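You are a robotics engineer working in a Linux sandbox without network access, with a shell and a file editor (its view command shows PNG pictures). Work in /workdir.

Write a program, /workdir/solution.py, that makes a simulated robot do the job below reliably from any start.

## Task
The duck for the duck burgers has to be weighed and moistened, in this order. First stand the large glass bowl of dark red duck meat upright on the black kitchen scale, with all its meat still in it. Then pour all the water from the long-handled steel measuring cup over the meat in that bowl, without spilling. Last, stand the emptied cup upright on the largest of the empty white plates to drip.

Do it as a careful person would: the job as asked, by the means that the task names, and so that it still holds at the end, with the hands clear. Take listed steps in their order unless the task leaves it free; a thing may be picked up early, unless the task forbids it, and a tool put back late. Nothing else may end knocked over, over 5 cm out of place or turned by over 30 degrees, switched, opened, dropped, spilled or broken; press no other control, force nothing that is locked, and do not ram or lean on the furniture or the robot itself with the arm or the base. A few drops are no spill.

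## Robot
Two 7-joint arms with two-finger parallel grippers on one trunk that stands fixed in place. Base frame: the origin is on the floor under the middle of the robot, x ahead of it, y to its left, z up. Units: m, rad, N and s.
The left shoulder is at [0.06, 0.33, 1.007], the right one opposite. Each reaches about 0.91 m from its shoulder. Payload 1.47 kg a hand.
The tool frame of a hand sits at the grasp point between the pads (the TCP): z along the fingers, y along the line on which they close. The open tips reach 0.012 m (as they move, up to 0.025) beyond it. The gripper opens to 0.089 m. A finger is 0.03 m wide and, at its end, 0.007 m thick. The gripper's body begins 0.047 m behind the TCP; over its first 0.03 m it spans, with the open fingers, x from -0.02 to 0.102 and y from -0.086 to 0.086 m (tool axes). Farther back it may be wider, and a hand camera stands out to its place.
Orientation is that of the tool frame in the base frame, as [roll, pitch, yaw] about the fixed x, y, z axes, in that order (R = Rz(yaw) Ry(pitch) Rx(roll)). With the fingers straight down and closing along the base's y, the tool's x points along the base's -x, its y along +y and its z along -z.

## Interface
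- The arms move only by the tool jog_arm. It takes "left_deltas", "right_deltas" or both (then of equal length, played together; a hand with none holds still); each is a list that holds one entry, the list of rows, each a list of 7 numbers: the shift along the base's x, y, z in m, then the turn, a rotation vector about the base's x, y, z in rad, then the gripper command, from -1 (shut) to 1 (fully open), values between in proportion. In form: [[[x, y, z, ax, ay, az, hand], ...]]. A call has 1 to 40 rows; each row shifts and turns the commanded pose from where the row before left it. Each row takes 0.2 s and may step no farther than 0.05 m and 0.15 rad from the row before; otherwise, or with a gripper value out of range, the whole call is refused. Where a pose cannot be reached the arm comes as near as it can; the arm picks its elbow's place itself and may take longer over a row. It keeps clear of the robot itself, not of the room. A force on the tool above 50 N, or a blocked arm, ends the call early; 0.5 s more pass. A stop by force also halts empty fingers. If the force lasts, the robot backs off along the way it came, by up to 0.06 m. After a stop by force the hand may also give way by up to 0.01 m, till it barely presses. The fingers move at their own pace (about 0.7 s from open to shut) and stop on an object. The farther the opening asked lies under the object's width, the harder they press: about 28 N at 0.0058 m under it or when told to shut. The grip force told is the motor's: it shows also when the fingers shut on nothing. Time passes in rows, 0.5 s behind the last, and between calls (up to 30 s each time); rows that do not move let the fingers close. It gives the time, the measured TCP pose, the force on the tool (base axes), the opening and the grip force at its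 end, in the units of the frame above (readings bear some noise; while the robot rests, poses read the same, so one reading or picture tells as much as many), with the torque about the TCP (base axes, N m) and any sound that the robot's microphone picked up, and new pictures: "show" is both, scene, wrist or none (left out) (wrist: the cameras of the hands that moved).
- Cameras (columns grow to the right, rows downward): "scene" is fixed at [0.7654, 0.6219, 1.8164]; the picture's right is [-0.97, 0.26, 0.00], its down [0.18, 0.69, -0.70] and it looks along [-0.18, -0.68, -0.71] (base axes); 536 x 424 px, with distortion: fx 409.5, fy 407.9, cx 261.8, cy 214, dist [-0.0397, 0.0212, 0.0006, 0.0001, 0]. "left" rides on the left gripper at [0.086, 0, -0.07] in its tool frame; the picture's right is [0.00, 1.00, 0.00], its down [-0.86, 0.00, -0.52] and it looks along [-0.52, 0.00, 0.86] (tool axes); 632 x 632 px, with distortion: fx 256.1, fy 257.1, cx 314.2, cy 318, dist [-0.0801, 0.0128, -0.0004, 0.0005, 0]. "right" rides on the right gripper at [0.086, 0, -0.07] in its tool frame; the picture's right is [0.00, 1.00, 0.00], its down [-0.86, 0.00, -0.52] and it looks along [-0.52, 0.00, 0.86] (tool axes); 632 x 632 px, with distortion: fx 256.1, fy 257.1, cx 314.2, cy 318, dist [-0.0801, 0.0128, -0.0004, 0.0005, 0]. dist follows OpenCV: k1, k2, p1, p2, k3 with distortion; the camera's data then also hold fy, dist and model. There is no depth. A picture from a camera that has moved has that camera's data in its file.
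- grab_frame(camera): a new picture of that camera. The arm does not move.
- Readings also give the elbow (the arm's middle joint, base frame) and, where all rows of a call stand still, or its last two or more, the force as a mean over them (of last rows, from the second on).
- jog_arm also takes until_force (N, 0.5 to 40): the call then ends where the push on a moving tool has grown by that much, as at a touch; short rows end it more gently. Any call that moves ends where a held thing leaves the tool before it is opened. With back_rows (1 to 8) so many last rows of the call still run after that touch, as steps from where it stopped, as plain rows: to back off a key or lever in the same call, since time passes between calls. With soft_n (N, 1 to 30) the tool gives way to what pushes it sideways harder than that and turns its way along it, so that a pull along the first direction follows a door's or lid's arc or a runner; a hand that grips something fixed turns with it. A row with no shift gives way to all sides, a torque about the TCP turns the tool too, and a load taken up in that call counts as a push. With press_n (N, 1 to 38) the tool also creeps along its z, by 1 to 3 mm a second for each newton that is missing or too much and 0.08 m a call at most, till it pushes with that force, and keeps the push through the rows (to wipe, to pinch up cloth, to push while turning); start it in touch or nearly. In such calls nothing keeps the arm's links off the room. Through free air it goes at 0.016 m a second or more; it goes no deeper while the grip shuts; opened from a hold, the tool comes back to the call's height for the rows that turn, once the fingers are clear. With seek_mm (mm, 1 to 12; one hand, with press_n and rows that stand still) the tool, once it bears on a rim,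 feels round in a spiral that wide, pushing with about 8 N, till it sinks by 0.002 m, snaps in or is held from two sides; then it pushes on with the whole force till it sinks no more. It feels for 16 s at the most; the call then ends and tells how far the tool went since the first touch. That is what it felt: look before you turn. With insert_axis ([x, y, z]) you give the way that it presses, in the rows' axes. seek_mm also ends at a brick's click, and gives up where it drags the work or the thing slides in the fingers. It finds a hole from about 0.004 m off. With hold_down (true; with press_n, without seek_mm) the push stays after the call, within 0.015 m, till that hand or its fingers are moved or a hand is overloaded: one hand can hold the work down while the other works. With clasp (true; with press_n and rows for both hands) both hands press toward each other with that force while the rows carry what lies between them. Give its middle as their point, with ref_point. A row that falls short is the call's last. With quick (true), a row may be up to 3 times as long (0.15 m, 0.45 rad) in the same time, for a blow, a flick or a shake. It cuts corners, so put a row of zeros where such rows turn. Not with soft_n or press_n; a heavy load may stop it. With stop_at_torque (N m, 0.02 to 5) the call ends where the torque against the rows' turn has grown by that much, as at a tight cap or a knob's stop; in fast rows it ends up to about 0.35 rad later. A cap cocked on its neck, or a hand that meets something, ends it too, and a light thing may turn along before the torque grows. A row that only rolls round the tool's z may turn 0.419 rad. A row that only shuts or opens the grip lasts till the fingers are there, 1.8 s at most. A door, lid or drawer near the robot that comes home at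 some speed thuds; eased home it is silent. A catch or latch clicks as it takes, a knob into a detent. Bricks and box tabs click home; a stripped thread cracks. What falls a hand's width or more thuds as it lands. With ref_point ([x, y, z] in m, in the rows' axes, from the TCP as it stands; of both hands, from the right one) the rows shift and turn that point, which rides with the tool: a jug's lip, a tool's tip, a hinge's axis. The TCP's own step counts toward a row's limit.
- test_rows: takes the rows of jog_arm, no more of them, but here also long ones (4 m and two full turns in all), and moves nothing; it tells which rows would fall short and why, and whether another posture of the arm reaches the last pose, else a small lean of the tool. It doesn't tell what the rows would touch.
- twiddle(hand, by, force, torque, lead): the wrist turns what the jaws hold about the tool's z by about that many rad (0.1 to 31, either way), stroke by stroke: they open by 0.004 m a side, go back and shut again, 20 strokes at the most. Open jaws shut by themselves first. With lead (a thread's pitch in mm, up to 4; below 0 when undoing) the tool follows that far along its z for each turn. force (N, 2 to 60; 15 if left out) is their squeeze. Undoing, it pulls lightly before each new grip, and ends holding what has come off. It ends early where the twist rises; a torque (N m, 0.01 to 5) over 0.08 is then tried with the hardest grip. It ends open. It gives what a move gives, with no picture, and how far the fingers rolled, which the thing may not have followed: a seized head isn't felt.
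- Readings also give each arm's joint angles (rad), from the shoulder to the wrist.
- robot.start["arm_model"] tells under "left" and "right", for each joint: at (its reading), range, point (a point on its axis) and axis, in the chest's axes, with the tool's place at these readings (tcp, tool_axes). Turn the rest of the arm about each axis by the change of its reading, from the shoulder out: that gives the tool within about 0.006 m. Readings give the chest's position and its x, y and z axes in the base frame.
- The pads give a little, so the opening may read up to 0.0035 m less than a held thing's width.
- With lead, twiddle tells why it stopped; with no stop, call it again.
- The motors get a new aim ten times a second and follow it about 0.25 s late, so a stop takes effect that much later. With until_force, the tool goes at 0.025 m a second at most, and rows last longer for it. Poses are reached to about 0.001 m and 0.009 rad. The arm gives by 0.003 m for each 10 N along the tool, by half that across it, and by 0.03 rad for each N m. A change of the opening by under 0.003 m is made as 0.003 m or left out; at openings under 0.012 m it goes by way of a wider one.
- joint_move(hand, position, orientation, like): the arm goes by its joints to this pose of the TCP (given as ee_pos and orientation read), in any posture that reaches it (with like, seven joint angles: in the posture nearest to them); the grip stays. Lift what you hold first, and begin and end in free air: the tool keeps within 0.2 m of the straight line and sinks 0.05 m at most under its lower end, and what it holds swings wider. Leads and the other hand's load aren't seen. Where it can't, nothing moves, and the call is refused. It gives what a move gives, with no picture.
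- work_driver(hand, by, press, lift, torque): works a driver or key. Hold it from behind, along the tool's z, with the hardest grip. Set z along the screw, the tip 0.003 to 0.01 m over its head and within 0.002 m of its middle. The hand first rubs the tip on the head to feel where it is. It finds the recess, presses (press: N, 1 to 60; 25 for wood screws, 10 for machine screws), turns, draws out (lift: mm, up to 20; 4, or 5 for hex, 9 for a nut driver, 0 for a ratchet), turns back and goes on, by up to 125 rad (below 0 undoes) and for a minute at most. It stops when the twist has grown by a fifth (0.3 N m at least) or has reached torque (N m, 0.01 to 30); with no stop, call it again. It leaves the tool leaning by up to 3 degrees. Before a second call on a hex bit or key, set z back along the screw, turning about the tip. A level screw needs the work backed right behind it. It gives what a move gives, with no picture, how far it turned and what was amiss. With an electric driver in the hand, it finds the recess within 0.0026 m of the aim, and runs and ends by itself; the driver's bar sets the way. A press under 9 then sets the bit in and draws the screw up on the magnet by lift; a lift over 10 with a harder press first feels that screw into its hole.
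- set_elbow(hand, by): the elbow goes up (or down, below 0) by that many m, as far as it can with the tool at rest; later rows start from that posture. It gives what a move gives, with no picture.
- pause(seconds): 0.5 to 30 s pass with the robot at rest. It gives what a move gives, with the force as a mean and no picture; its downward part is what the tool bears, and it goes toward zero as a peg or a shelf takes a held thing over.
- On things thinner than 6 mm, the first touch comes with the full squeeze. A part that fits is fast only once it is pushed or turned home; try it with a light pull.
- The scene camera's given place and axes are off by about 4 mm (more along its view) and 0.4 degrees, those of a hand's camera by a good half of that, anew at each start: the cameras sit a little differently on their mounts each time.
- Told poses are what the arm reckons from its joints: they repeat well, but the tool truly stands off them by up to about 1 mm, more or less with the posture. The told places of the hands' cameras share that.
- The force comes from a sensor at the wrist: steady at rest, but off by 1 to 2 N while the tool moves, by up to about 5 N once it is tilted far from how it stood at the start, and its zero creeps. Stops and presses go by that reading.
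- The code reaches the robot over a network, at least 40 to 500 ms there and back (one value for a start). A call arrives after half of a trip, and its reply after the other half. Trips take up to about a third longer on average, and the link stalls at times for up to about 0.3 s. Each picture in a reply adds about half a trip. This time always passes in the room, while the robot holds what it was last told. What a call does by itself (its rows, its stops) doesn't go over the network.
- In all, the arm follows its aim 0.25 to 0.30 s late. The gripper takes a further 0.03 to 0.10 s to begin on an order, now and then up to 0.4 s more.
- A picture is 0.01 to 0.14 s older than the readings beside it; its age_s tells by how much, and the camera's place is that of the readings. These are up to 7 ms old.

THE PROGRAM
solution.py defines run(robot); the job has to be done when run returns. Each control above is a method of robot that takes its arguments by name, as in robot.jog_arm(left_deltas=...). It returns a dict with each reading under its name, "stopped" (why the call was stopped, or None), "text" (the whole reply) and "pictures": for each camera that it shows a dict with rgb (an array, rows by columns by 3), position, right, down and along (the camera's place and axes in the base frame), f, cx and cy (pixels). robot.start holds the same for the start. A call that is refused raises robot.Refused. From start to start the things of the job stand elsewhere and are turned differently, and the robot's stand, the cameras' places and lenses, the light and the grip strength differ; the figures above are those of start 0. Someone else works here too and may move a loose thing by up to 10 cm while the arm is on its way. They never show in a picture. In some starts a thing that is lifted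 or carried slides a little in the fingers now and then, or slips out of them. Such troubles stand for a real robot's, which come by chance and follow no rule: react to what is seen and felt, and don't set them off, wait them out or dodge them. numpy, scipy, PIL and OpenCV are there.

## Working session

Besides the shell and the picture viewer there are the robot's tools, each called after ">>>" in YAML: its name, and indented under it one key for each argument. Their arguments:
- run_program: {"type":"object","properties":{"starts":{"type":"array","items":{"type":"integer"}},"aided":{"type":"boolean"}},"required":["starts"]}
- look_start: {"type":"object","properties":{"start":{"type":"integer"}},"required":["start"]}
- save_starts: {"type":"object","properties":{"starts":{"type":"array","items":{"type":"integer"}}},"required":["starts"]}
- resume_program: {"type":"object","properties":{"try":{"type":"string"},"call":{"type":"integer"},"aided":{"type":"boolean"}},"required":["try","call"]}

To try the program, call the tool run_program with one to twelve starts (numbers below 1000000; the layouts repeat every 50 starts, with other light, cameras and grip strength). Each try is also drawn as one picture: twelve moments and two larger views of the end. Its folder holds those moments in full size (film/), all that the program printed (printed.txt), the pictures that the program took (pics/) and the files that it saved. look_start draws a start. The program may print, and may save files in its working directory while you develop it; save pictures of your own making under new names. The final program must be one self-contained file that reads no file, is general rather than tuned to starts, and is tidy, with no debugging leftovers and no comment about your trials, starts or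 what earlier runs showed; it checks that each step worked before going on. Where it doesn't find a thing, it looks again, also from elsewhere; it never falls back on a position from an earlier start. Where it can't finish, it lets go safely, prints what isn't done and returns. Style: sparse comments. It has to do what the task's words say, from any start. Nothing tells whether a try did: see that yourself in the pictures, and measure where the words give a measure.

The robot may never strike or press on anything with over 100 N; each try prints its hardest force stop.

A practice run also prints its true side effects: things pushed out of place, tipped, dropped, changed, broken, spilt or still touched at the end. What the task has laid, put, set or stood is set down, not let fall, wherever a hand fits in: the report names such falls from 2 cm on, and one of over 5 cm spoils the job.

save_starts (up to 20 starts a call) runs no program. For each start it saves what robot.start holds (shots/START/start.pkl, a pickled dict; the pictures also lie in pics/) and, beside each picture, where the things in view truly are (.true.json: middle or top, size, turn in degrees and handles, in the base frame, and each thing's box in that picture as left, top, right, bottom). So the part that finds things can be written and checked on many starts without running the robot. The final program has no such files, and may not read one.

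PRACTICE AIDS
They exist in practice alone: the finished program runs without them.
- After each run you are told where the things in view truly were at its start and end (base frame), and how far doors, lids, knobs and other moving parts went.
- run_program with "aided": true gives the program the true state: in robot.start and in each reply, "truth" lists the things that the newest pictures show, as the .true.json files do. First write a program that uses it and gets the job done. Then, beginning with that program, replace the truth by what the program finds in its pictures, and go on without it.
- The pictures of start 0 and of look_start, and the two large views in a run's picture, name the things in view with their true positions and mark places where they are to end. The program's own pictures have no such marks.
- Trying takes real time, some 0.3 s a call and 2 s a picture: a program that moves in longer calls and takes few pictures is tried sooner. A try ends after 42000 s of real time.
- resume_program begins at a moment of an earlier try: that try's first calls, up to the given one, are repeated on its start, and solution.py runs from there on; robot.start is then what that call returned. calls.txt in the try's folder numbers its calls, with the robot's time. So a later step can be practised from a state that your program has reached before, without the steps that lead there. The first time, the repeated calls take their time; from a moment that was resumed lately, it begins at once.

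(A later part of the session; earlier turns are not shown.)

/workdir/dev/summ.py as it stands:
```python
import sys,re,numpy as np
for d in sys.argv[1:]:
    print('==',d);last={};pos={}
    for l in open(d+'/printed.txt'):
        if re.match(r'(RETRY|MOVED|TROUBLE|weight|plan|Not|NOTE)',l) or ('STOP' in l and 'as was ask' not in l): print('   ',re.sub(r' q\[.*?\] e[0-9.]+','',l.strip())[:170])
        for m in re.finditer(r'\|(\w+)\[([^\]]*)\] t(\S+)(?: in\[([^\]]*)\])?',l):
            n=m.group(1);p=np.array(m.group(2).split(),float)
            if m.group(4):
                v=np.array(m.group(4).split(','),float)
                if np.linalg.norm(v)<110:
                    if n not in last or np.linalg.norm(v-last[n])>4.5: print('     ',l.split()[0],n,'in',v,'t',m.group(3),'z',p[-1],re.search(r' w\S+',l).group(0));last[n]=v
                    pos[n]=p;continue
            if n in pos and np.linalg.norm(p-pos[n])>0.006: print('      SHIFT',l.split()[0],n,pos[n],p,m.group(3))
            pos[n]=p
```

>>> run_program:
  starts: [7,46,49,15,25,35,39]
  aided: true

```text
start 7: the program ran to its end; ended at 153 s after 89 calls; force stops 0; side effects: none; picture: runs/018_start7/film.png
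truly, at the start (base frame, m): large glass bowl middle [0.92, -0.269, 0.968], turned 90.0 degrees; kitchen scale pan top [0.617, 0.215, 0.948], turned 90.0 degrees; measuring cup middle [0.555, -0.017, 0.956], turned 77.0 degrees; side plate top [0.852, -0.051, 0.936], turned -98.0 degrees; tomato ketchup bottle flip lid middle [0.565, 0.39, 1.13], turned to -0.0 degrees (shut 0.0, open 150.0)
truly, at the end (base frame, m): large glass bowl middle [0.624, 0.216, 0.986], turned 141.0 degrees; kitchen scale pan top [0.617, 0.215, 0.948], turned 90.0 degrees; measuring cup middle [0.881, -0.026, 0.962], turned 40.0 degrees; side plate top [0.852, -0.051, 0.936], turned -98.0 degrees; duck meat piece middle [0.602, 0.189, 0.991]; tomato ketchup bottle flip lid middle [0.565, 0.39, 1.13], turned to -0.0 degrees (shut 0.0, open 150.0); duck meat piece middle [0.648, 0.24, 0.989]; duck meat piece middle [0.623, 0.216, 0.966]; kitchen scale middle [0.635, 0.215, 0.939], turned 90.0 degrees; tomato ketchup bottle middle [0.565, 0.39, 1.028], turned 90.0 degrees; kitchen scale tare button middle [0.721, 0.27, 0.949], slid to -0.0 (shut 0.0, open 0.002); mild mustard bottle middle [0.56, 0.49, 1.022], turned 90.0 degrees; pepper mill middle [0.56, 0.67, 1.02], turned 90.0 degrees; salt shaker middle [0.56, 0.59, 0.974], turned 90.0 degrees; bun heel middle [0.83, 0.254, 0.938]
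truly, parts that move: tomato ketchup bottle flip lid turns from 0 (shut) to 150 (open) degrees: -0 at the start, -0 to -0 on the way, -0 at the end; scoop thumb lever turns from 0 (shut) to 12 (open) degrees: -0 at the start, -0 to -0 on the way, -0 at the end; kitchen scale tare button slides from 0 (shut) to 2 (open) mm: -0 at the start, -0 to -0 on the way, -0 at the end
aw0 err[1, -3]
  149.9 jog_a r p[0.558 0.15 1.126] q[1.5 0.3 -0.8 1.8 0.4 0.3 -0.3] e1.28 w0.0888 g0.0 f[-0.6 -0.8 0.0]
  pic 35 right g/advance/inspect_bowl/inspect
  see bowl 0.90 [0.626, 0.214, 0.951] yaw0 err[2, -2]
  meat 939
  pic 36 right g/advance/glance
  see cup 1.07 [0.861, -0.064, 0.927] yaw39 err[13, -10]
  153.2 jog_a r p[0.558 0.15 1.23] q[1.4 0.3 -0.8 1.5 0.3 0.6 -0.2] e1.28 w0.0888 g0.1 f[-0.6 -0.5 0.0]
The bowl is on the scale, the water is poured and the cup is on the plate.

start 46: the program ran to its end; ended at 156 s after 88 calls; force stops 0; side effects: none; picture: runs/018_start46/film.png
truly, at the start (base frame, m): large glass bowl middle [0.77, -0.219, 0.968], turned 90.0 degrees; kitchen scale pan top [0.467, 0.265, 0.948], turned 90.0 degrees; measuring cup middle [0.479, 0.059, 0.956], turned 40.0 degrees; side plate top [0.7, 0.11, 0.936], turned 90.0 degrees; tomato ketchup bottle flip lid middle [0.415, 0.44, 1.13], turned to -0.0 degrees (shut 0.0, open 150.0); kitchen scale middle [0.485, 0.265, 0.939], turned 90.0 degrees; half burger wrapper middle [0.536, -0.679, 0.947], its own corners [[0.534, -0.664, 0.934], [0.544, -0.667, 0.936], [0.548, -0.711, 0.93], [0.542, -0.713, 0.93]], 39% lying open; tomato ketchup bottle middle [0.415, 0.44, 1.028], turned 90.0 degrees; beef burger half middle [0.539, -0.704, 0.948]
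truly, at the end (base frame, m): large glass bowl middle [0.468, 0.27, 0.986], turned 164.0 degrees; measuring cup middle [0.733, 0.129, 0.962], turned 30.0 degrees; side plate top [0.7, 0.11, 0.936], turned 90.0 degrees; tomato ketchup bottle flip lid middle [0.415, 0.44, 1.13], turned to -0.0 degrees (shut 0.0, open 150.0); duck meat piece middle [0.458, 0.238, 0.991]; duck meat piece middle [0.48, 0.303, 0.989]; duck meat piece middle [0.468, 0.27, 0.966]; kitchen scale middle [0.485, 0.265, 0.939], turned 90.0 degrees; tomato ketchup bottle middle [0.415, 0.44, 1.028], turned 90.0 degrees; mild mustard bottle middle [0.41, 0.54, 1.022], turned 90.0 degrees; kitchen scale tare button middle [0.571, 0.32, 0.949], slid to -0.0 (shut 0.0, open 0.002); salt shaker middle [0.41, 0.64, 0.974], turned 90.0 degrees; pepper mill middle [0.41, 0.72, 1.02], turned 90.0 degrees; bun heel middle [0.68, 0.304, 0.938]; side plate middle [0.7, 0.11, 0.94], turned 90.0 degrees; tongs middle [0.48, 0.656, 0.945], turned 90.0 degrees
truly, parts that move: tomato ketchup bottle flip lid turns from 0 (shut) to 150 (open) degrees: -0 at the start, -0 to -0 on the way, -0 at the end; scoop thumb lever turns from 0 (shut) to 12 (open) degrees: -0 at the start, -0 to -0 on the way, -0 at the end; kitchen scale tare button slides from 0 (shut) to 2 (open) mm: -0 at the start, -0 to -0 on the way, -0 at the end
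] yaw0 err[-1, 0]
  153.0 jog_a r p[0.415 0.192 1.127] q[0.9 -0.0 0.0 2.0 0.0 0.3 0.0] e1.30 w0.0888 g0.1 f[-0.8 -0.6 0.7]
  pic 35 right g/advance/inspect_bowl/inspect
  see bowl 0.92 [0.468, 0.269, 0.955] yaw0 err[0, -1]
  meat 948
  pic 36 right g/advance/glance
  see cup 1.06 [0.703, 0.105, 0.934] yaw32 err[7, -2]
  156.2 jog_a r p[0.415 0.192 1.23] q[0.9 -0.0 0.1 1.7 0.0 0.6 0.0] e1.30 w0.0888 g0.0 f[-1.1 -0.4 0.5]
The bowl is on the scale, the water is poured and the cup is on the plate.

start 49: the program ran to its end; ended at 242 s after 144 calls; force stops 0; side effects: none; picture: runs/018_start49/film.png
truly, at the start (base frame, m): large glass bowl middle [0.92, -0.269, 0.968], turned 90.0 degrees; kitchen scale pan top [0.617, 0.215, 0.948], turned 90.0 degrees; measuring cup middle [0.604, -0.048, 0.956], turned -113.0 degrees; side plate top [0.84, 0.007, 0.936], turned -95.0 degrees; tomato ketchup bottle flip lid middle [0.565, 0.39, 1.13], turned to -0.0 degrees (shut 0.0, open 150.0); tomato ketchup bottle middle [0.565, 0.39, 1.028], turned 90.0 degrees; kitchen scale middle [0.635, 0.215, 0.939], turned 90.0 degrees
truly, at the end (base frame, m): large glass bowl middle [0.624, 0.22, 0.986], turned 119.0 degrees; kitchen scale pan top [0.617, 0.215, 0.948], turned 90.0 degrees; measuring cup middle [0.778, -0.032, 0.962], turned -137.0 degrees; side plate top [0.84, 0.007, 0.936], turned -96.0 degrees; duck meat piece middle [0.59, 0.214, 0.99]; tomato ketchup bottle flip lid middle [0.565, 0.39, 1.13], turned to -0.0 degrees (shut 0.0, open 150.0); duck meat piece middle [0.655, 0.236, 0.99]; duck meat piece middle [0.623, 0.229, 0.966]; kitchen scale middle [0.635, 0.215, 0.939], turned 90.0 degrees; tomato ketchup bottle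 middle [0.565, 0.39, 1.028], turned 90.0 degrees; kitchen scale tare button middle [0.721, 0.27, 0.949], slid to -0.0 (shut 0.0, open 0.002); mild mustard bottle middle [0.56, 0.49, 1.022], turned 90.0 degrees; pepper mill middle [0.56, 0.67, 1.02], turned 90.0 degrees; bun heel middle [0.83, 0.254, 0.938]; salt shaker middle [0.56, 0.59, 0.974], turned 90.0 degrees; side plate middle [0.84, 0.007, 0.94], turned -96.0 degrees
truly, parts that move: tomato ketchup bottle flip lid turns from 0 (shut) to 150 (open) degrees: -0 at the start, -0 to -0 on the way, -0 at the end; scoop thumb lever turns from 0 (shut) to 12 (open) degrees: -0 at the start, -0 to -0 on the way, -0 at the end; kitchen scale tare button slides from 0 (shut) to 2 (open) mm: -0 at the start, -0 to -0 on the way, -0 at the end
2 0.2 1.7 -0.1 0.3 0.1] e1.28 w0.0888 g0.1 f[0.3 -0.4 -0.6]
  pic 49 right g/advance/inspect_bowl/inspect
  see bowl 0.91 [0.629, 0.221, 0.947] yaw0 err[5, 1]
  meat 918
  pic 50 right g/advance/glance
  see cup 1.03 [0.819, -0.004, 0.932] yaw-137 err[9, -1]
  242.1 jog_a r p[0.559 0.161 1.23] q[0.6 0.2 0.2 1.4 -0.1 0.6 0.1] e1.28 w0.0888 g0.1 f[0.0 -0.5 -0.7]
Note: the cup slipped out of the fingers and may have spilt.
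The bowl is on the scale, the water is poured and the cup is on the plate.

start 15: the program ran to its end; ended at 183 s after 113 calls; force stops 0; side effects: none; picture: runs/018_start15/film.png
truly, at the start (base frame, m): large glass bowl middle [0.92, -0.269, 0.968], turned 90.0 degrees; kitchen scale pan top [0.617, 0.215, 0.948], turned 90.0 degrees; measuring cup middle [0.613, -0.025, 0.956], turned -134.0 degrees; side plate top [0.843, -0.012, 0.936], turned 5.0 degrees; tomato ketchup bottle flip lid middle [0.565, 0.39, 1.13], turned to -0.0 degrees (shut 0.0, open 150.0); tomato ketchup bottle middle [0.565, 0.39, 1.028], turned 90.0 degrees; kitchen scale middle [0.635, 0.215, 0.939], turned 90.0 degrees; mild mustard bottle middle [0.56, 0.49, 1.022], turned 90.0 degrees
truly, at the end (base frame, m): large glass bowl middle [0.622, 0.217, 0.986], turned 124.0 degrees; kitchen scale pan top [0.617, 0.215, 0.948], turned 90.0 degrees; measuring cup middle [0.795, -0.026, 0.962], turned -167.0 degrees; side plate top [0.843, -0.012, 0.936], turned 5.0 degrees; duck meat piece middle [0.593, 0.199, 0.991]; tomato ketchup bottle flip lid middle [0.565, 0.39, 1.13], turned to -0.0 degrees (shut 0.0, open 150.0); duck meat piece middle [0.65, 0.236, 0.989]; duck meat piece middle [0.621, 0.218, 0.966]; kitchen scale middle [0.635, 0.215, 0.939], turned 90.0 degrees; tomato ketchup bottle middle [0.565, 0.39, 1.028], turned 90.0 degrees; kitchen scale tare button middle [0.721, 0.27, 0.949], slid to -0.0 (shut 0.0, open 0.002); mild mustard bottle middle [0.56, 0.49, 1.022], turned 90.0 degrees; pepper mill middle [0.56, 0.67, 1.02], turned 90.0 degrees; bun heel middle [0.83, 0.255, 0.938]; salt shaker middle [0.56, 0.59, 0.974],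 turned 90.0 degrees; side plate middle [0.843, -0.012, 0.94], turned 5.0 degrees
truly, parts that move: tomato ketchup bottle flip lid turns from 0 (shut) to 150 (open) degrees: -0 at the start, -0 to -0 on the way, -0 at the end; scoop thumb lever turns from 0 (shut) to 12 (open) degrees: -0 at the start, -0 to -0 on the way, -0 at the end; kitchen scale tare button slides from 0 (shut) to 2 (open) mm: -0 at the start, -0 to -0 on the way, -0 at the end
.93] yaw0 err[3, 1]
  179.7 jog_a r p[0.558 0.151 1.127] q[0.6 0.2 0.1 1.8 -0.1 0.3 0.1] e1.29 w0.0888 g0.0 f[0.3 0.0 0.0]
  pic 41 right g/advance/inspect_bowl/inspect
  see bowl 0.96 [0.623, 0.219, 0.946] yaw0 err[1, 2]
  meat 911
  pic 42 right g/advance/glance
  see cup 0.98 [0.842, -0.018, 0.93] yaw-167 err[5, -2]
  182.8 jog_a r p[0.558 0.15 1.23] q[0.6 0.2 0.2 1.5 -0.1 0.6 0.0] e1.28 w0.0888 g0.1 f[0.4 -0.1 -0.2]
The bowl is on the scale, the water is poured and the cup is on the plate.

start 25: the program ran to its end; ended at 179 s after 98 calls; force stops 0; side effects: none; picture: runs/018_start25/film.png
truly, at the start (base frame, m): large glass bowl middle [0.77, -0.219, 0.968], turned 90.0 degrees; kitchen scale pan top [0.467, 0.265, 0.948], turned 90.0 degrees; measuring cup middle [0.463, -0.024, 0.956], turned 94.0 degrees; side plate top [0.631, 0.016, 0.936], turned -174.0 degrees; half burger wrapper middle [0.536, -0.679, 0.947], its own corners [[0.534, -0.664, 0.934], [0.544, -0.667, 0.936], [0.548, -0.711, 0.93], [0.542, -0.713, 0.93]], 39% lying open; beef burger half middle [0.539, -0.704, 0.948]; beef burger half middle [0.54, -0.738, 0.948]; half burger wrapper middle [0.541, -0.764, 0.946], its own corners [[0.54, -0.782, 0.93], [0.536, -0.778, 0.93], [0.533, -0.729,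 0.93], [0.537, -0.728, 0.93]], 41% lying open; tomato ketchup bottle flip lid middle [0.415, 0.44, 1.13], turned to -0.0 degrees (shut 0.0, open 150.0); kitchen scale middle [0.485, 0.265, 0.939], turned 90.0 degrees; processor start key middle [0.725, -0.599, 1.044], slid to -0.0 (shut 0.0, open 0.002); processor pulse key middle [0.743, -0.629, 1.044], slid to -0.0 (shut 0.0, open 0.002); tomato ketchup bottle middle [0.415, 0.44, 1.028], turned 90.0 degrees; processor stop key middle [0.761, -0.659, 1.044], slid to -0.0 (shut 0.0, open 0.002)
truly, at the end (base frame, m): large glass bowl middle [0.471, 0.264, 0.986], turned 173.0 degrees; kitchen scale pan top [0.467, 0.265, 0.948], turned 90.0 degrees; measuring cup middle [0.601, 0.042, 0.962], turned 139.0 degrees; side plate top [0.631, 0.016, 0.936], turned -175.0 degrees; tomato ketchup bottle flip lid middle [0.415, 0.44, 1.13], turned to -0.0 degrees (shut 0.0, open 150.0); duck meat piece middle [0.468, 0.23, 0.991]; duck meat piece middle [0.477, 0.298, 0.989]; tomato ketchup bottle middle [0.415, 0.44, 1.028], turned 90.0 degrees; duck meat piece middle [0.471, 0.264, 0.966]; kitchen scale middle [0.485, 0.265, 0.939], turned 90.0 degrees; kitchen scale tare button middle [0.571, 0.32, 0.949], slid to -0.0 (shut 0.0, open 0.002); mild mustard bottle middle [0.41, 0.54, 1.022], turned 90.0 degrees; bun heel middle [0.68, 0.304, 0.938]; processor start key middle [0.725, -0.599, 1.044], slid to -0.0 (shut 0.0, open 0.002); half burger wrapper middle [0.536, -0.679, 0.947], its own corners [[0.534, -0.664, 0.934], [0.544, -0.667, 0.936], [0.548, -0.711, 0.93], [0.542, -0.713, 0.93]], 39% lying open
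truly, parts that move: tomato ketchup bottle flip lid turns from 0 (shut) to 150 (open) degrees: -0 at the start, -0 to -0 on the way, -0 at the end; processor start key slides from 0 (shut) to 2 (open) mm: -0 at the start, -0 to -0 on the way, -0 at the end; processor pulse key slides from 0 (shut) to 2 (open) mm: -0 at the start, -0 to -0 on the way, -0 at the end; processor stop key slides from 0 (shut) to 2 (open) mm: -0 at the start, -0 to -0 on the way, -0 at the end; scoop thumb lever turns from 0 (shut) to 12 (open) degrees: -0 at the start, -0 to -0 on the way, -0 at the end; kitchen scale tare button slides from 0 (shut) to 2 (open) mm: -0 at the start, -0 to -0 on the way, -0 at the end
 yaw0 err[4, -3]
  176.1 jog_a l p[0.378 0.281 1.127] q[-0.1 -1.2 0.2 2.8 0.3 0.7 -0.3] e1.15 w0.0888 g0.1 f[0.0 -0.2 0.7]
  pic 37 left g/advance/inspect_bowl/inspect
  see bowl 0.90 [0.474, 0.262, 0.95] yaw0 err[3, -2]
  meat 947
  pic 38 left g/advance/glance
  see cup 0.95 [0.645, 0.002, 0.927] yaw139 err[12, -12]
  178.9 jog_a l p[0.378 0.282 1.23] q[-0.1 -1.1 0.1 2.5 0.3 0.9 -0.2] e1.18 w0.0888 g0.0 f[0.3 0.0 0.6]
The bowl is on the scale, the water is poured and the cup is on the plate.

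start 35: the program ran to its end; ended at 179 s after 101 calls; force stops 0; side effects: none; picture: runs/018_start35/film.png
truly, at the start (base frame, m): large glass bowl middle [0.92, -0.319, 0.968], turned 90.0 degrees; kitchen scale pan top [0.617, 0.165, 0.948], turned 90.0 degrees; measuring cup middle [0.662, -0.073, 0.956], turned 115.0 degrees; side plate top [0.85, 0.01, 0.936], turned 90.0 degrees; tomato ketchup bottle flip lid middle [0.565, 0.34, 1.13], turned to -0.0 degrees (shut 0.0, open 150.0)
truly, at the end (base frame, m): large glass bowl middle [0.62, 0.162, 0.986], turned 146.0 degrees; kitchen scale pan top [0.617, 0.165, 0.948], turned 90.0 degrees; measuring cup middle [0.817, 0.031, 0.962], turned 152.0 degrees; side plate top [0.85, 0.01, 0.936], turned 90.0 degrees; tomato ketchup bottle flip lid middle [0.565, 0.34, 1.13], turned to -0.0 degrees (shut 0.0, open 150.0); duck meat piece middle [0.601, 0.134, 0.991]; tomato ketchup bottle middle [0.565, 0.34, 1.028], turned 90.0 degrees; duck meat piece middle [0.641, 0.189, 0.989]; duck meat piece middle [0.619, 0.162, 0.966]; kitchen scale middle [0.635, 0.165, 0.939], turned 90.0 degrees; kitchen scale tare button middle [0.721, 0.22, 0.949], slid to -0.0 (shut 0.0, open 0.002); mild mustard bottle middle [0.56, 0.44, 1.022], turned 90.0 degrees; bun heel middle [0.83, 0.204, 0.938]
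truly, parts that move: tomato ketchup bottle flip lid turns from 0 (shut) to 150 (open) degrees: -0 at the start, -0 to -0 on the way, -0 at the end; scoop thumb lever turns from 0 (shut) to 12 (open) degrees: -0 at the start, -0 to -0 on the way, -0 at the end; kitchen scale tare button slides from 0 (shut) to 2 (open) mm: -0 at the start, -0 to -0 on the way, -0 at the end
2] yaw0 err[1, 2]
  175.5 jog_a l p[0.532 0.188 1.127] q[0.3 -0.5 -0.0 2.5 -0.0 0.3 0.0] e1.29 w0.0885 g0.0 f[-0.6 0.5 0.3]
  pic 37 left g/advance/inspect_bowl/inspect
  see bowl 0.88 [0.62, 0.164, 0.949] yaw0 err[0, 2]
  meat 917
  pic 38 left g/advance/glance
  see cup 0.97 [0.866, 0.007, 0.929] yaw152 err[10, -4]
  178.5 jog_a l p[0.531 0.188 1.23] q[0.3 -0.5 -0.0 2.2 -0.0 0.6 0.0] e1.29 w0.0885 g0.0 f[-0.5 0.3 0.5]
The bowl is on the scale, the water is poured and the cup is on the plate.

start 39: the program ran to its end; ended at 195 s after 112 calls; force stops 0; side effects: none; picture: runs/018_start39/film.png
truly, at the start (base frame, m): large glass bowl middle [0.77, -0.219, 0.968], turned 90.0 degrees; kitchen scale pan top [0.467, 0.265, 0.948], turned 90.0 degrees; measuring cup middle [0.469, 0.087, 0.956], turned 179.0 degrees; side plate top [0.7, 0.11, 0.936], turned 90.0 degrees; tomato ketchup bottle flip lid middle [0.415, 0.44, 1.13], turned to -0.0 degrees (shut 0.0, open 150.0); kitchen scale middle [0.485, 0.265, 0.939], turned 90.0 degrees; half burger wrapper middle [0.536, -0.679, 0.947], its own corners [[0.534, -0.664, 0.934], [0.544, -0.667, 0.936], [0.548, -0.711, 0.93], [0.542, -0.713, 0.93]], 39% lying open; beef burger half middle [0.539, -0.704, 0.948]; tomato ketchup bottle middle [0.415, 0.44, 1.028], turned 90.0 degrees; beef burger half middle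 [0.54, -0.738, 0.948]; half burger wrapper middle [0.541, -0.764, 0.946], its own corners [[0.54, -0.782, 0.93], [0.536, -0.778, 0.93], [0.533, -0.729, 0.93], [0.537, -0.728, 0.93]], 41% lying open; kitchen scale tare button middle [0.571, 0.32, 0.949], slid to -0.0 (shut 0.0, open 0.002); processor start key middle [0.725, -0.599, 1.044], slid to -0.0 (shut 0.0, open 0.002); processor pulse key middle [0.743, -0.629, 1.044], slid to -0.0 (shut 0.0, open 0.002); portion scoop middle [0.629, -0.344, 0.942], turned 97.0 degrees; scoop thumb lever middle [0.594, -0.318, 0.949], turned to -0.0 degrees (shut 0.0, open 12.0)
truly, at the end (base frame, m): large glass bowl middle [0.467, 0.264, 0.986], turned 166.0 degrees; kitchen scale pan top [0.467, 0.265, 0.948], turned 90.0 degrees; measuring cup middle [0.657, 0.105, 0.962], turned -172.0 degrees; side plate top [0.7, 0.11, 0.936], turned 90.0 degrees; tomato ketchup bottle flip lid middle [0.415, 0.44, 1.13], turned to -0.0 degrees (shut 0.0, open 150.0); duck meat piece middle [0.458, 0.231, 0.991]; duck meat piece middle [0.477, 0.297, 0.989]; duck meat piece middle [0.466, 0.264, 0.966]; kitchen scale middle [0.485, 0.265, 0.939], turned 90.0 degrees; tomato ketchup bottle middle [0.415, 0.44, 1.028], turned 90.0 degrees; mild mustard bottle middle [0.41, 0.54, 1.022], turned 90.0 degrees; kitchen scale tare button middle [0.571, 0.32, 0.949], slid to -0.0 (shut 0.0, open 0.002); salt shaker middle [0.41, 0.64, 0.974], turned 90.0 degrees; pepper mill middle [0.41, 0.72, 1.02], turned 90.0 degrees; bun heel middle [0.68, 0.304, 0.938]; side plate middle [0.7, 0.11, 0.94], turned 90.0 degrees
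truly, parts that move: tomato ketchup bottle flip lid turns from 0 (shut) to 150 (open) degrees: -0 at the start, -0 to -0 on the way, -0 at the end; kitchen scale tare button slides from 0 (shut) to 2 (open) mm: -0 at the start, -0 to -0 on the way, -0 at the end; processor start key slides from 0 (shut) to 2 (open) mm: -0 at the start, -0 to -0 on the way, -0 at the end; processor pulse key slides from 0 (shut) to 2 (open) mm: -0 at the start, -0 to -0 on the way, -0 at the end; scoop thumb lever turns from 0 (shut) to 12 (open) degrees: -0 at the start, -0 to -0 on the way, -0 at the end; processor stop key slides from 0 (shut) to 2 (open) mm: -0 at the start, -0 to -0 on the way, -0 at the end
 err[-2, -1]
  192.0 jog_a r p[0.413 0.185 1.128] q[0.9 -0.0 0.0 2.0 0.0 0.3 -0.0] e1.30 w0.0888 g0.0 f[-0.3 0.1 -0.3]
  pic 40 right g/advance/inspect_bowl/inspect
  see bowl 0.94 [0.465, 0.262, 0.953] yaw0 err[-2, -2]
  meat 953
  pic 41 right g/advance/glance
  see cup 0.98 [0.706, 0.107, 0.928] yaw-173 err[6, -4]
  195.3 jog_a r p[0.413 0.185 1.23] q[0.9 -0.1 0.1 1.8 0.0 0.6 -0.0] e1.30 w0.0888 g0.1 f[-0.4 0.1 -0.2]
The bowl is on the scale, the water is poured and the cup is on the plate.
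```

```bash
cd /workdir && python3 dev/summ.py runs/018_*; grep -v "^  pic\|^  see\|^  test" runs/018_start49/printed.txt | sed 's/ q\[[^]]*\] e[0-9.]*//' | awk '/^plan/{p=1} p' | cut -c1-220 | head -80
```

```text
== runs/018_start15
    plan right c1.4 az8 lean54 z0.991
    plan right c1.4 az8 lean54 z0.991
      42.2 bowl in [-36. -54.  30.] t 1 z 0.968  w0.0091
    plan right c3.5 az34 lean43 z0.968 lip229 to44
    plan right c5.7 az33 lean43 z0.968 lip229 to44
      83.9 cup in [-40.   9. -19.] t 0 z 0.956  w0.0792
      85.4 cup in [-50.  10.  -2.] t 0 z 0.956  w0.0797
    NOTE slid
    RETRY advance the cup slid in the fingers as it was lifted
    plan right c3.7 az63 lean43 z0.968 lip-105 to44
    plan right c5.9 az62 lean43 z0.968 lip-105 to44
      109.0 cup in [-40.  -9. -20.] t 0 z 0.956  w0.0792
      161.1 cup in [-44.  -7. -16.] t 5 z 1.01  w0.0792
    NOTE slid
== runs/018_start25
    plan right c0.5 az-28 lean47 z0.991
    plan right c0.5 az-28 lean47 z0.991
      43.7 bowl in [-31.  54.  37.] t 1 z 0.969  w0.0076
      53.5 bowl in [-36.  53.  39.] t 4 z 1.049  w0.0068
    plan left c2.8 az-75 lean43 z0.968 lip-212 to21
    plan left c4.9 az-74 lean43 z0.968 lip-212 to21
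      103.7 cup in [-41.  -9. -22.] t 0 z 0.956  w0.0792
== runs/018_start35
    plan right c1.2 az-13 lean54 z0.991
    plan right c1.2 az-13 lean54 z0.991
      41.8 bowl in [-37.  54.  30.] t 0 z 0.968  w0.0095
    plan left c3.6 az-55 lean43 z0.968 lip-212 to28
    plan left c5.8 az-53 lean43 z0.968 lip-212 to28
      100.5 cup in [-38.  -9. -18.] t 0 z 0.956  w0.0792
      134.5 cup in [-36.  -5. -17.] t 108 z 1.143  w0.0787
== runs/018_start39
    plan right c0.4 az-23 lean47 z0.991
    plan right c0.4 az-23 lean47 z0.991
      45.2 bowl in [-29.  55.  39.] t 0 z 0.968  w0.0081
      54.8 bowl in [-36.  55.  39.] t 4 z 1.049  w0.0084
    plan right c2.5 az13 lean43 z0.968 lip-212 to56
    plan right c4.2 az13 lean43 z0.968 lip-212 to71
      91.2 cup in [-48.  -8.   0.] t 0 z 0.956  w0.0795
    NOTE slid
    RETRY advance the cup slid in the fingers as it was lifted
    plan right c2.7 az40 lean39 z0.970 lip-97 to41
    plan right c4.5 az40 lean39 z0.970 lip-97 to56
      122.5 cup in [-33. -27.  -8.] t 0 z 0.956  w0.0795
      135.5 cup in [-35. -26.  -4.] t 16 z 1.078  w0.0795
      167.5 cup in [-39. -21.  -2.] t 11 z 1.082  w0.0783
    NOTE slid
== runs/018_start46
    plan right c0.6 az-18 lean47 z0.991
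    plan right c0.6 az-18 lean47 z0.991
      42.4 bowl in [-29.  55.  40.] t 0 z 0.987  w0.0079
    plan right c2.4 az51 lean44 z0.966 lip-49 to56
    plan right c4.8 az52 lean44 z0.966 lip-49 to56
      85.6 cup in [23.  9. 37.] t 0 z 0.956  w0.0792
      143.5 cup in [21.  4. 36.] t 1 z 0.963  w0.0785
== runs/018_start49
    plan right c1.6 az8 lean54 z0.991
    plan right c1.6 az8 lean54 z0.991
      42.5 bowl in [-38. -55.  30.] t 1 z 0.969  w0.0092
      46.7 bowl in [-40. -56.  37.] t 1 z 1.049  w0.0084
    plan left c3.1 az-72 lean44 z0.966 lip84 to-11
    plan left c6.1 az-73 lean44 z0.966 lip101 to4
      100.1 cup in [15. 26. 29.] t 0 z 0.956  w0.0792
    105.8 jog_a l p[0.618 0.009 1.071] w0.0599 g0.1 f[0.0 -1.0 0.5] |cup[0.587 -0.007 0.956] t0 STOP stopped in row 6 (left hand): the held thing left the tool; the commanded
      SHIFT 105.8 cup [ 0.607 -0.029  0.975] [ 0.587 -0.007  0.956] 0
    RETRY advance the left arm was stopped on its way
    plan right c3.9 az43 lean43 z0.968 lip229 to44
    plan right c6.1 az43 lean43 z0.968 lip105 to59
      137.7 cup in [-42.   8. -21.] t 0 z 0.956  w0.0792
    142.9 jog_a r p[0.615 0.03 1.049] w0.0599 g0.1 f[-0.3 0.0 -0.1] |cup[0.606 -0.005 0.956] t0 STOP stopped in row 5 (right hand): the held thing left the tool; the commande
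      SHIFT 142.9 cup [ 0.588 -0.007  0.975] [ 0.606 -0.005  0.956] 0
    RETRY advance the right arm was stopped on its way
    plan right c4.0 az57 lean43 z0.968 lip105 to59
    plan right c6.4 az57 lean43 z0.968 lip229 to44
      196.9 cup in [-45.   2. -20.] t 48 z 1.092  w0.0784
    NOTE slid
    RETRY advance the plate is out of this hand's reach
      SHIFT 228.8 cup [ 0.759 -0.05   0.972] [ 0.778 -0.032  0.962] 0
    Note: the cup slipped out of the fingers and may have spilt.
== runs/018_start7
    plan right c1.5 az-8 lean54 z0.991
    plan right c1.5 az-8 lean54 z0.991
      40.9 bowl in [-35.  54.  34.] t 1 z 0.968  w0.008
      42.6 bowl in [-36.  55.  40.] t 2 z 0.983  w0.0076
      54.4 bowl in [-41.  54.  41.] t 2 z 1.044  w0.0064
    plan right c2.7 az62 lean50 z0.966 lip-75 to29
    plan right c5.2 az64 lean50 z0.966 lip49 to14
      85.0 cup in [ 19. -10.  39.] t 0 z 0.956  w0.0792
      109.8 cup in [ 15. -12.  38.] t 82 z 1.092  w0.0788
plan right c1.6 az8 lean54 z0.991
  33.8 jog_a r p[0.872 -0.344 1.106] w0.0319 g0.0 f[-0.1 0.1 -0.3]
  35.8 jog_a r p[0.872 -0.345 1.045] w0.0319 g0.1 f[0.1 0.0 0.1]
plan right c1.6 az8 lean54 z0.991
  40.3 jog_a r p[0.912 -0.338 0.992] w0.0319 g0.0 f[-0.1 0.2 -0.3]
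  inhand bowl 5mm 2deg
  42.5 jog_a r p[0.912 -0.338 0.992] w0.0092 g28.0 f[-0.2 1.3 -0.7] |bowl[0.923 -0.269 0.969] t1 in[-38, -55, 30]
  44.3 jog_a r p[0.912 -0.338 1.011] w0.0095 g28.1 f[0.0 -0.1 -5.8] |bowl[0.923 -0.27 0.987] t1 in[-37, -54, 31]
  inhand bowl 5mm 1deg
  46.7 jog_a r p[0.902 -0.338 1.078] w0.0084 g28.0 f[0.2 -0.4 -5.6] |bowl[0.917 -0.267 1.049] t1 in[-40, -56, 37]
  51.9 jog_a r p[0.746 -0.023 1.078] w0.0084 g27.7 f[0.1 -0.6 -5.8] |bowl[0.733 0.048 1.049] t1 in[-40, -55, 38]
  inhand bowl 5mm 3deg
  56.7 jog_a r p[0.653 0.154 1.077] w0.0084 g28.1 f[0.0 -0.3 -5.5] |bowl[0.625 0.221 1.049] t1 in[-39, -56, 38]
  inhand bowl 5mm 3deg
  59.7 jog_a r p[0.652 0.153 1.04] w0.0084 g27.6 f[-0.2 0.3 -5.5] |bowl[0.623 0.22 1.012] t1 in[-40, -56, 37]
  60.8 pause r p[0.652 0.153 1.04] w0.0084 g27.8 f[0.0 -0.1 -5.6]
  64.5 jog_a r p[0.653 0.154 1.015] w0.0084 g28.1 f[0.1 0.2 -3.9] |bowl[0.624 0.22 0.986] t1 in[-40, -55, 37] STOP stopped in row 15 (right hand): the force on the tool changed by as much as was asked; the commanded pose
  65.9 jog_a r p[0.652 0.153 1.014] w0.0319 g0.0 f[0.4 -0.4 -0.4] |bowl[0.624 0.22 0.986] t0
  68.5 jog_a r p[0.617 0.121 1.08] w0.0319 g0.0 f[-0.1 -0.5 -0.5]
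  70.8 jog_a r p[0.557 0.15 1.128] w0.0888 g0.1 f[0.2 -0.4 -0.6]
  meat 969
  73.5 jog_a r p[0.543 -0.054 1.108] w0.0888 g0.0 f[0.4 -0.4 -0.3]
plan left c3.1 az-72 lean44 z0.966 lip84 to-11
  77.4 jog_a r p[0.543 -0.054 1.231] w0.0888 g0.0 f[-0.2 -0.3 -0.8]
  81.7 jog_a r p[0.4 -0.5 1.337] w0.0888 g0.0 f[0.0 -0.1 -0.6]
  83.2 joint r p[0.4 -0.5 1.337] w0.0888 g0.0 f[-0.2 -0.5 -0.2]
  87.7 jog_a l p[0.614 0.026 1.23] w0.0888 g0.0 f[0.2 -0.7 0.6]
  89.3 joint l p[0.614 0.025 1.23] w0.0888 g0.1 f[0.0 -0.7 0.2]
  91.4 jog_a l p[0.613 0.026 1.088] w0.0888 g0.1 f[0.2 -0.7 0.6]
  93.4 jog_a l p[0.608 0.022 1.027] w0.0888 g0.0 f[0.1 -1.1 0.5]
plan left c6.1 az-73 lean44 z0.966 lip101 to4
  98.4 jog_a l p[0.619 -0.011 0.966] w0.0888 g0.0 f[0.3 -0.9 0.5]
  inhand cup 3mm 1deg
  100.1 jog_a l p[0.619 -0.011 0.967] w0.0792 g27.7 f[0.3 -0.3 1.5] |cup[0.603 -0.048 0.956] t0 in[15, 26, 29]
  101.8 jog_a l p[0.619 -0.011 0.986] w0.0792 g28.1 f[0.3 -0.8 -1.0] |cup[0.602 -0.049 0.976] t0 in[15, 27, 29]
  inhand cup 2mm 6deg
  104.1 jog_a l p[0.618 0.01 0.986] w0.0792 g28.4 f[0.2 -0.9 -1.0] |cup[0.607 -0.029 0.975] t0 in[14, 27, 29]
  105.8 jog_a l p[0.618 0.009 1.071] w0.0599 g0.1 f[0.0 -1.0 0.5] |cup[0.587 -0.007 0.956] t0 STOP stopped in row 6 (left hand): the held thing left the tool; the commanded pose is now the measured one
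RETRY advance the left arm was stopped on its way
  107.4 pause l p[0.619 0.009 1.071] w0.0599 g0.0 f[0.1 -0.8 0.6]
  110.0 jog_a l p[0.601 0.047 1.143] w0.0599 g0.0 f[0.1 -0.8 0.5]
  112.4 jog_a l p[0.536 0.056 1.109] w0.0888 g0.0 f[0.4 -1.0 0.4]
plan right c3.9 az43 lean43 z0.968 lip229 to44
  115.9 jog_a l p[0.536 0.057 1.231] w0.0888 g0.0 f[0.3 -0.6 0.4]
  120.0 jog_a l p[0.4 0.5 1.336] w0.0888 g0.0 f[0.2 -0.9 0.7]
  121.1 joint l p[0.4 0.5 1.337] w0.0888 g0.2 f[0.3 -0.6 0.4]
  125.8 jog_a r p[0.587 0.002 1.23] w0.0888 g0.1 f[0.0 -0.1 -0.2]
  127.0 joint r p[0.587 0.003 1.23] w0.0888 g0.0 f[-0.1 -0.5 -0.4]
  129.0 jog_a r p[0.587 0.002 1.09] w0.0888 g0.1 f[-0.2 -0.4 -0.2]
  131.2 jog_a r p[0.59 0.006 1.029] w0.0888 g0.2 f[-0.2 -0.5 -0.2]
plan right c6.1 az43 lean43 z0.968 lip105 to59
  135.9 jog_a r p[0.616 0.03 0.968] w0.0888 g0.0 f[-0.1 -0.3 -0.3]
  inhand cup 1mm 2deg
  137.7 jog_a r p[0.616 0.03 0.969] w0.0792 g28.5 f[-0.5 -0.7 1.3] |cup[0.588 -0.007 0.956] t0 in[-42, 8, -21]
  139.3 jog_a r p[0.616 0.03 0.988] w0.0792 g28.2 f[0.3 -0.3 -2.1] |cup[0.588 -0.007 0.975] t0 in[-42, 8, -21]
  inhand cup 2mm 1deg
  141.2 jog_a r p[0.616 0.03 0.988] w0.0792 g27.7 f[0.3 -0.4 -1.9]
  142.9 jog_a r p[0.615 0.03 1.049] w0.0599 g0.1 f[-0.3 0.0 -0.1] |cup[0.606 -0.005 0.956] t0 STOP stopped in row 5 (right hand): the held thing left the tool; the commanded pose is now the measured one
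RETRY advance the right arm was stopped on its way
  144.5 pause r p[0.615 0.03 1.049] w0.0596 g0.1 f[-0.1 -0.2 -0.2]
  147.3 jog_a r p[0.586 0.002 1.123] w0.0596 g0.1 f[0.0 0.0 -0.5]
  148.8 jog_a r p[0.535 -0.022 1.109] w0.0888 g0.1 f[0.2 -0.3 -0.2]
plan right c4.0 az57 lean43 z0.968 lip105 to59
  151.9 jog_a r p[0.607 0.006 1.09] w0.0888 g0.0 f[-0.1 -0.2 -0.2]
  154.0 jog_a r p[0.606 0.009 1.029] w0.0888 g0.0 f[-0.2 -0.2 0.4]
plan right c6.4 az57 lean43 z0.968 lip229 to44
  158.8 jog_a r p[0.626 0.036 0.968] w0.0888 g0.1 f[-0.1 -0.4 -0.1]
  inhand cup 2mm 1deg
  160.7 jog_a r p[0.626 0.036 0.968] w0.0792 g27.4 f[-0.6 -0.5 0.8] |cup[0.607 -0.006 0.956] t0 in[-41, 8, -22]
  162.3 jog_a r p[0.626 0.036 0.988] w0.0792 g28.1 f[0.0 -0.3 -1.8] |cup[0.607 -0.006 0.976] t0 in[-41, 8, -22]
  inhand cup 2mm 0deg
  164.1 jog_a r p[0.626 0.036 0.988] w0.0792 g28.1 f[-0.4 -0.4 -2.1]
  166.8 jog_a r p[0.626 0.036 1.104] w0.0792 g28.1 f[-0.1 -0.4 -2.2] |cup[0.607 -0.006 1.091] t0 in[-42, 8, -22]
  169.8 jog_a r p[0.636 0.19 1.103] w0.0792 g27.8 f[0.1 -0.9 -1.7] |cup[0.607 0.154 1.088] t2 in[-44, 5, -20]
  inhand cup 2mm 2deg
  173.2 jog_a r p[0.653 0.195 1.092] w0.0792 g27.8 f[0.1 -0.4 -2.0] |cup[0.642 0.147 1.087] t19 in[-44, 6, -21]
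  inhand cup 2mm 7deg
  180.1 jog_a r p[0.661 0.218 1.084] w0.0792 g28.0 f[0.0 0.1 -1.3] |cup[0.678 0.174 1.095] t48 in[-43, 6, -21]
  inhand cup 2mm 6deg
  185.5 jog_a r p[0.646 0.228 1.096] w0.0792 g28.0 f[-0.2 -0.5 -1.5] |cup[0.667 0.191 1.119] t79 in[-44, 6, -20]
```

```bash
cd /workdir && ls runs/018_start49/film runs/018_start49/pics | head -50; ls dev
```

```text
runs/018_start49/film:
00_0s.png
01_18s.png
02_31s.png
03_52s.png
04_71s.png
05_89s.png
06_103s.png
07_126s.png
08_154s.png
09_185s.png
10_208s.png
11_242s.png

runs/018_start49/pics:
000_left.json
000_left.png
000_right.json
000_right.png
000_scene.json
000_scene.png
013_right.json
013_right.png
016_right.json
016_right.png
018_right.json
018_right.png
020_right.json
020_right.png
024_right.json
024_right.png
027_right.json
027_right.png
032_right.json
032_right.png
033_right.json
033_right.png
034_left.json
034_left.png
036_right.json
036_right.png
037_right.json
037_right.png
039_left.json
039_left.png
048_right.json
048_right.png
050_right.json
050_right.png
051_right.json
aided.py
base.py
build.sh
cam.py
ctl.py
data.py
e1.py
e2.py
e3.py
e4.py
e5.py
ev1.py
ev2.py
ev3.py
ev4.py
ev5.py
fk.py
log_tail.py
mm.py
mont.py
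plantest.py
slides.py
sub.py
summ.py
tab.py
trace.py
vis.py
```

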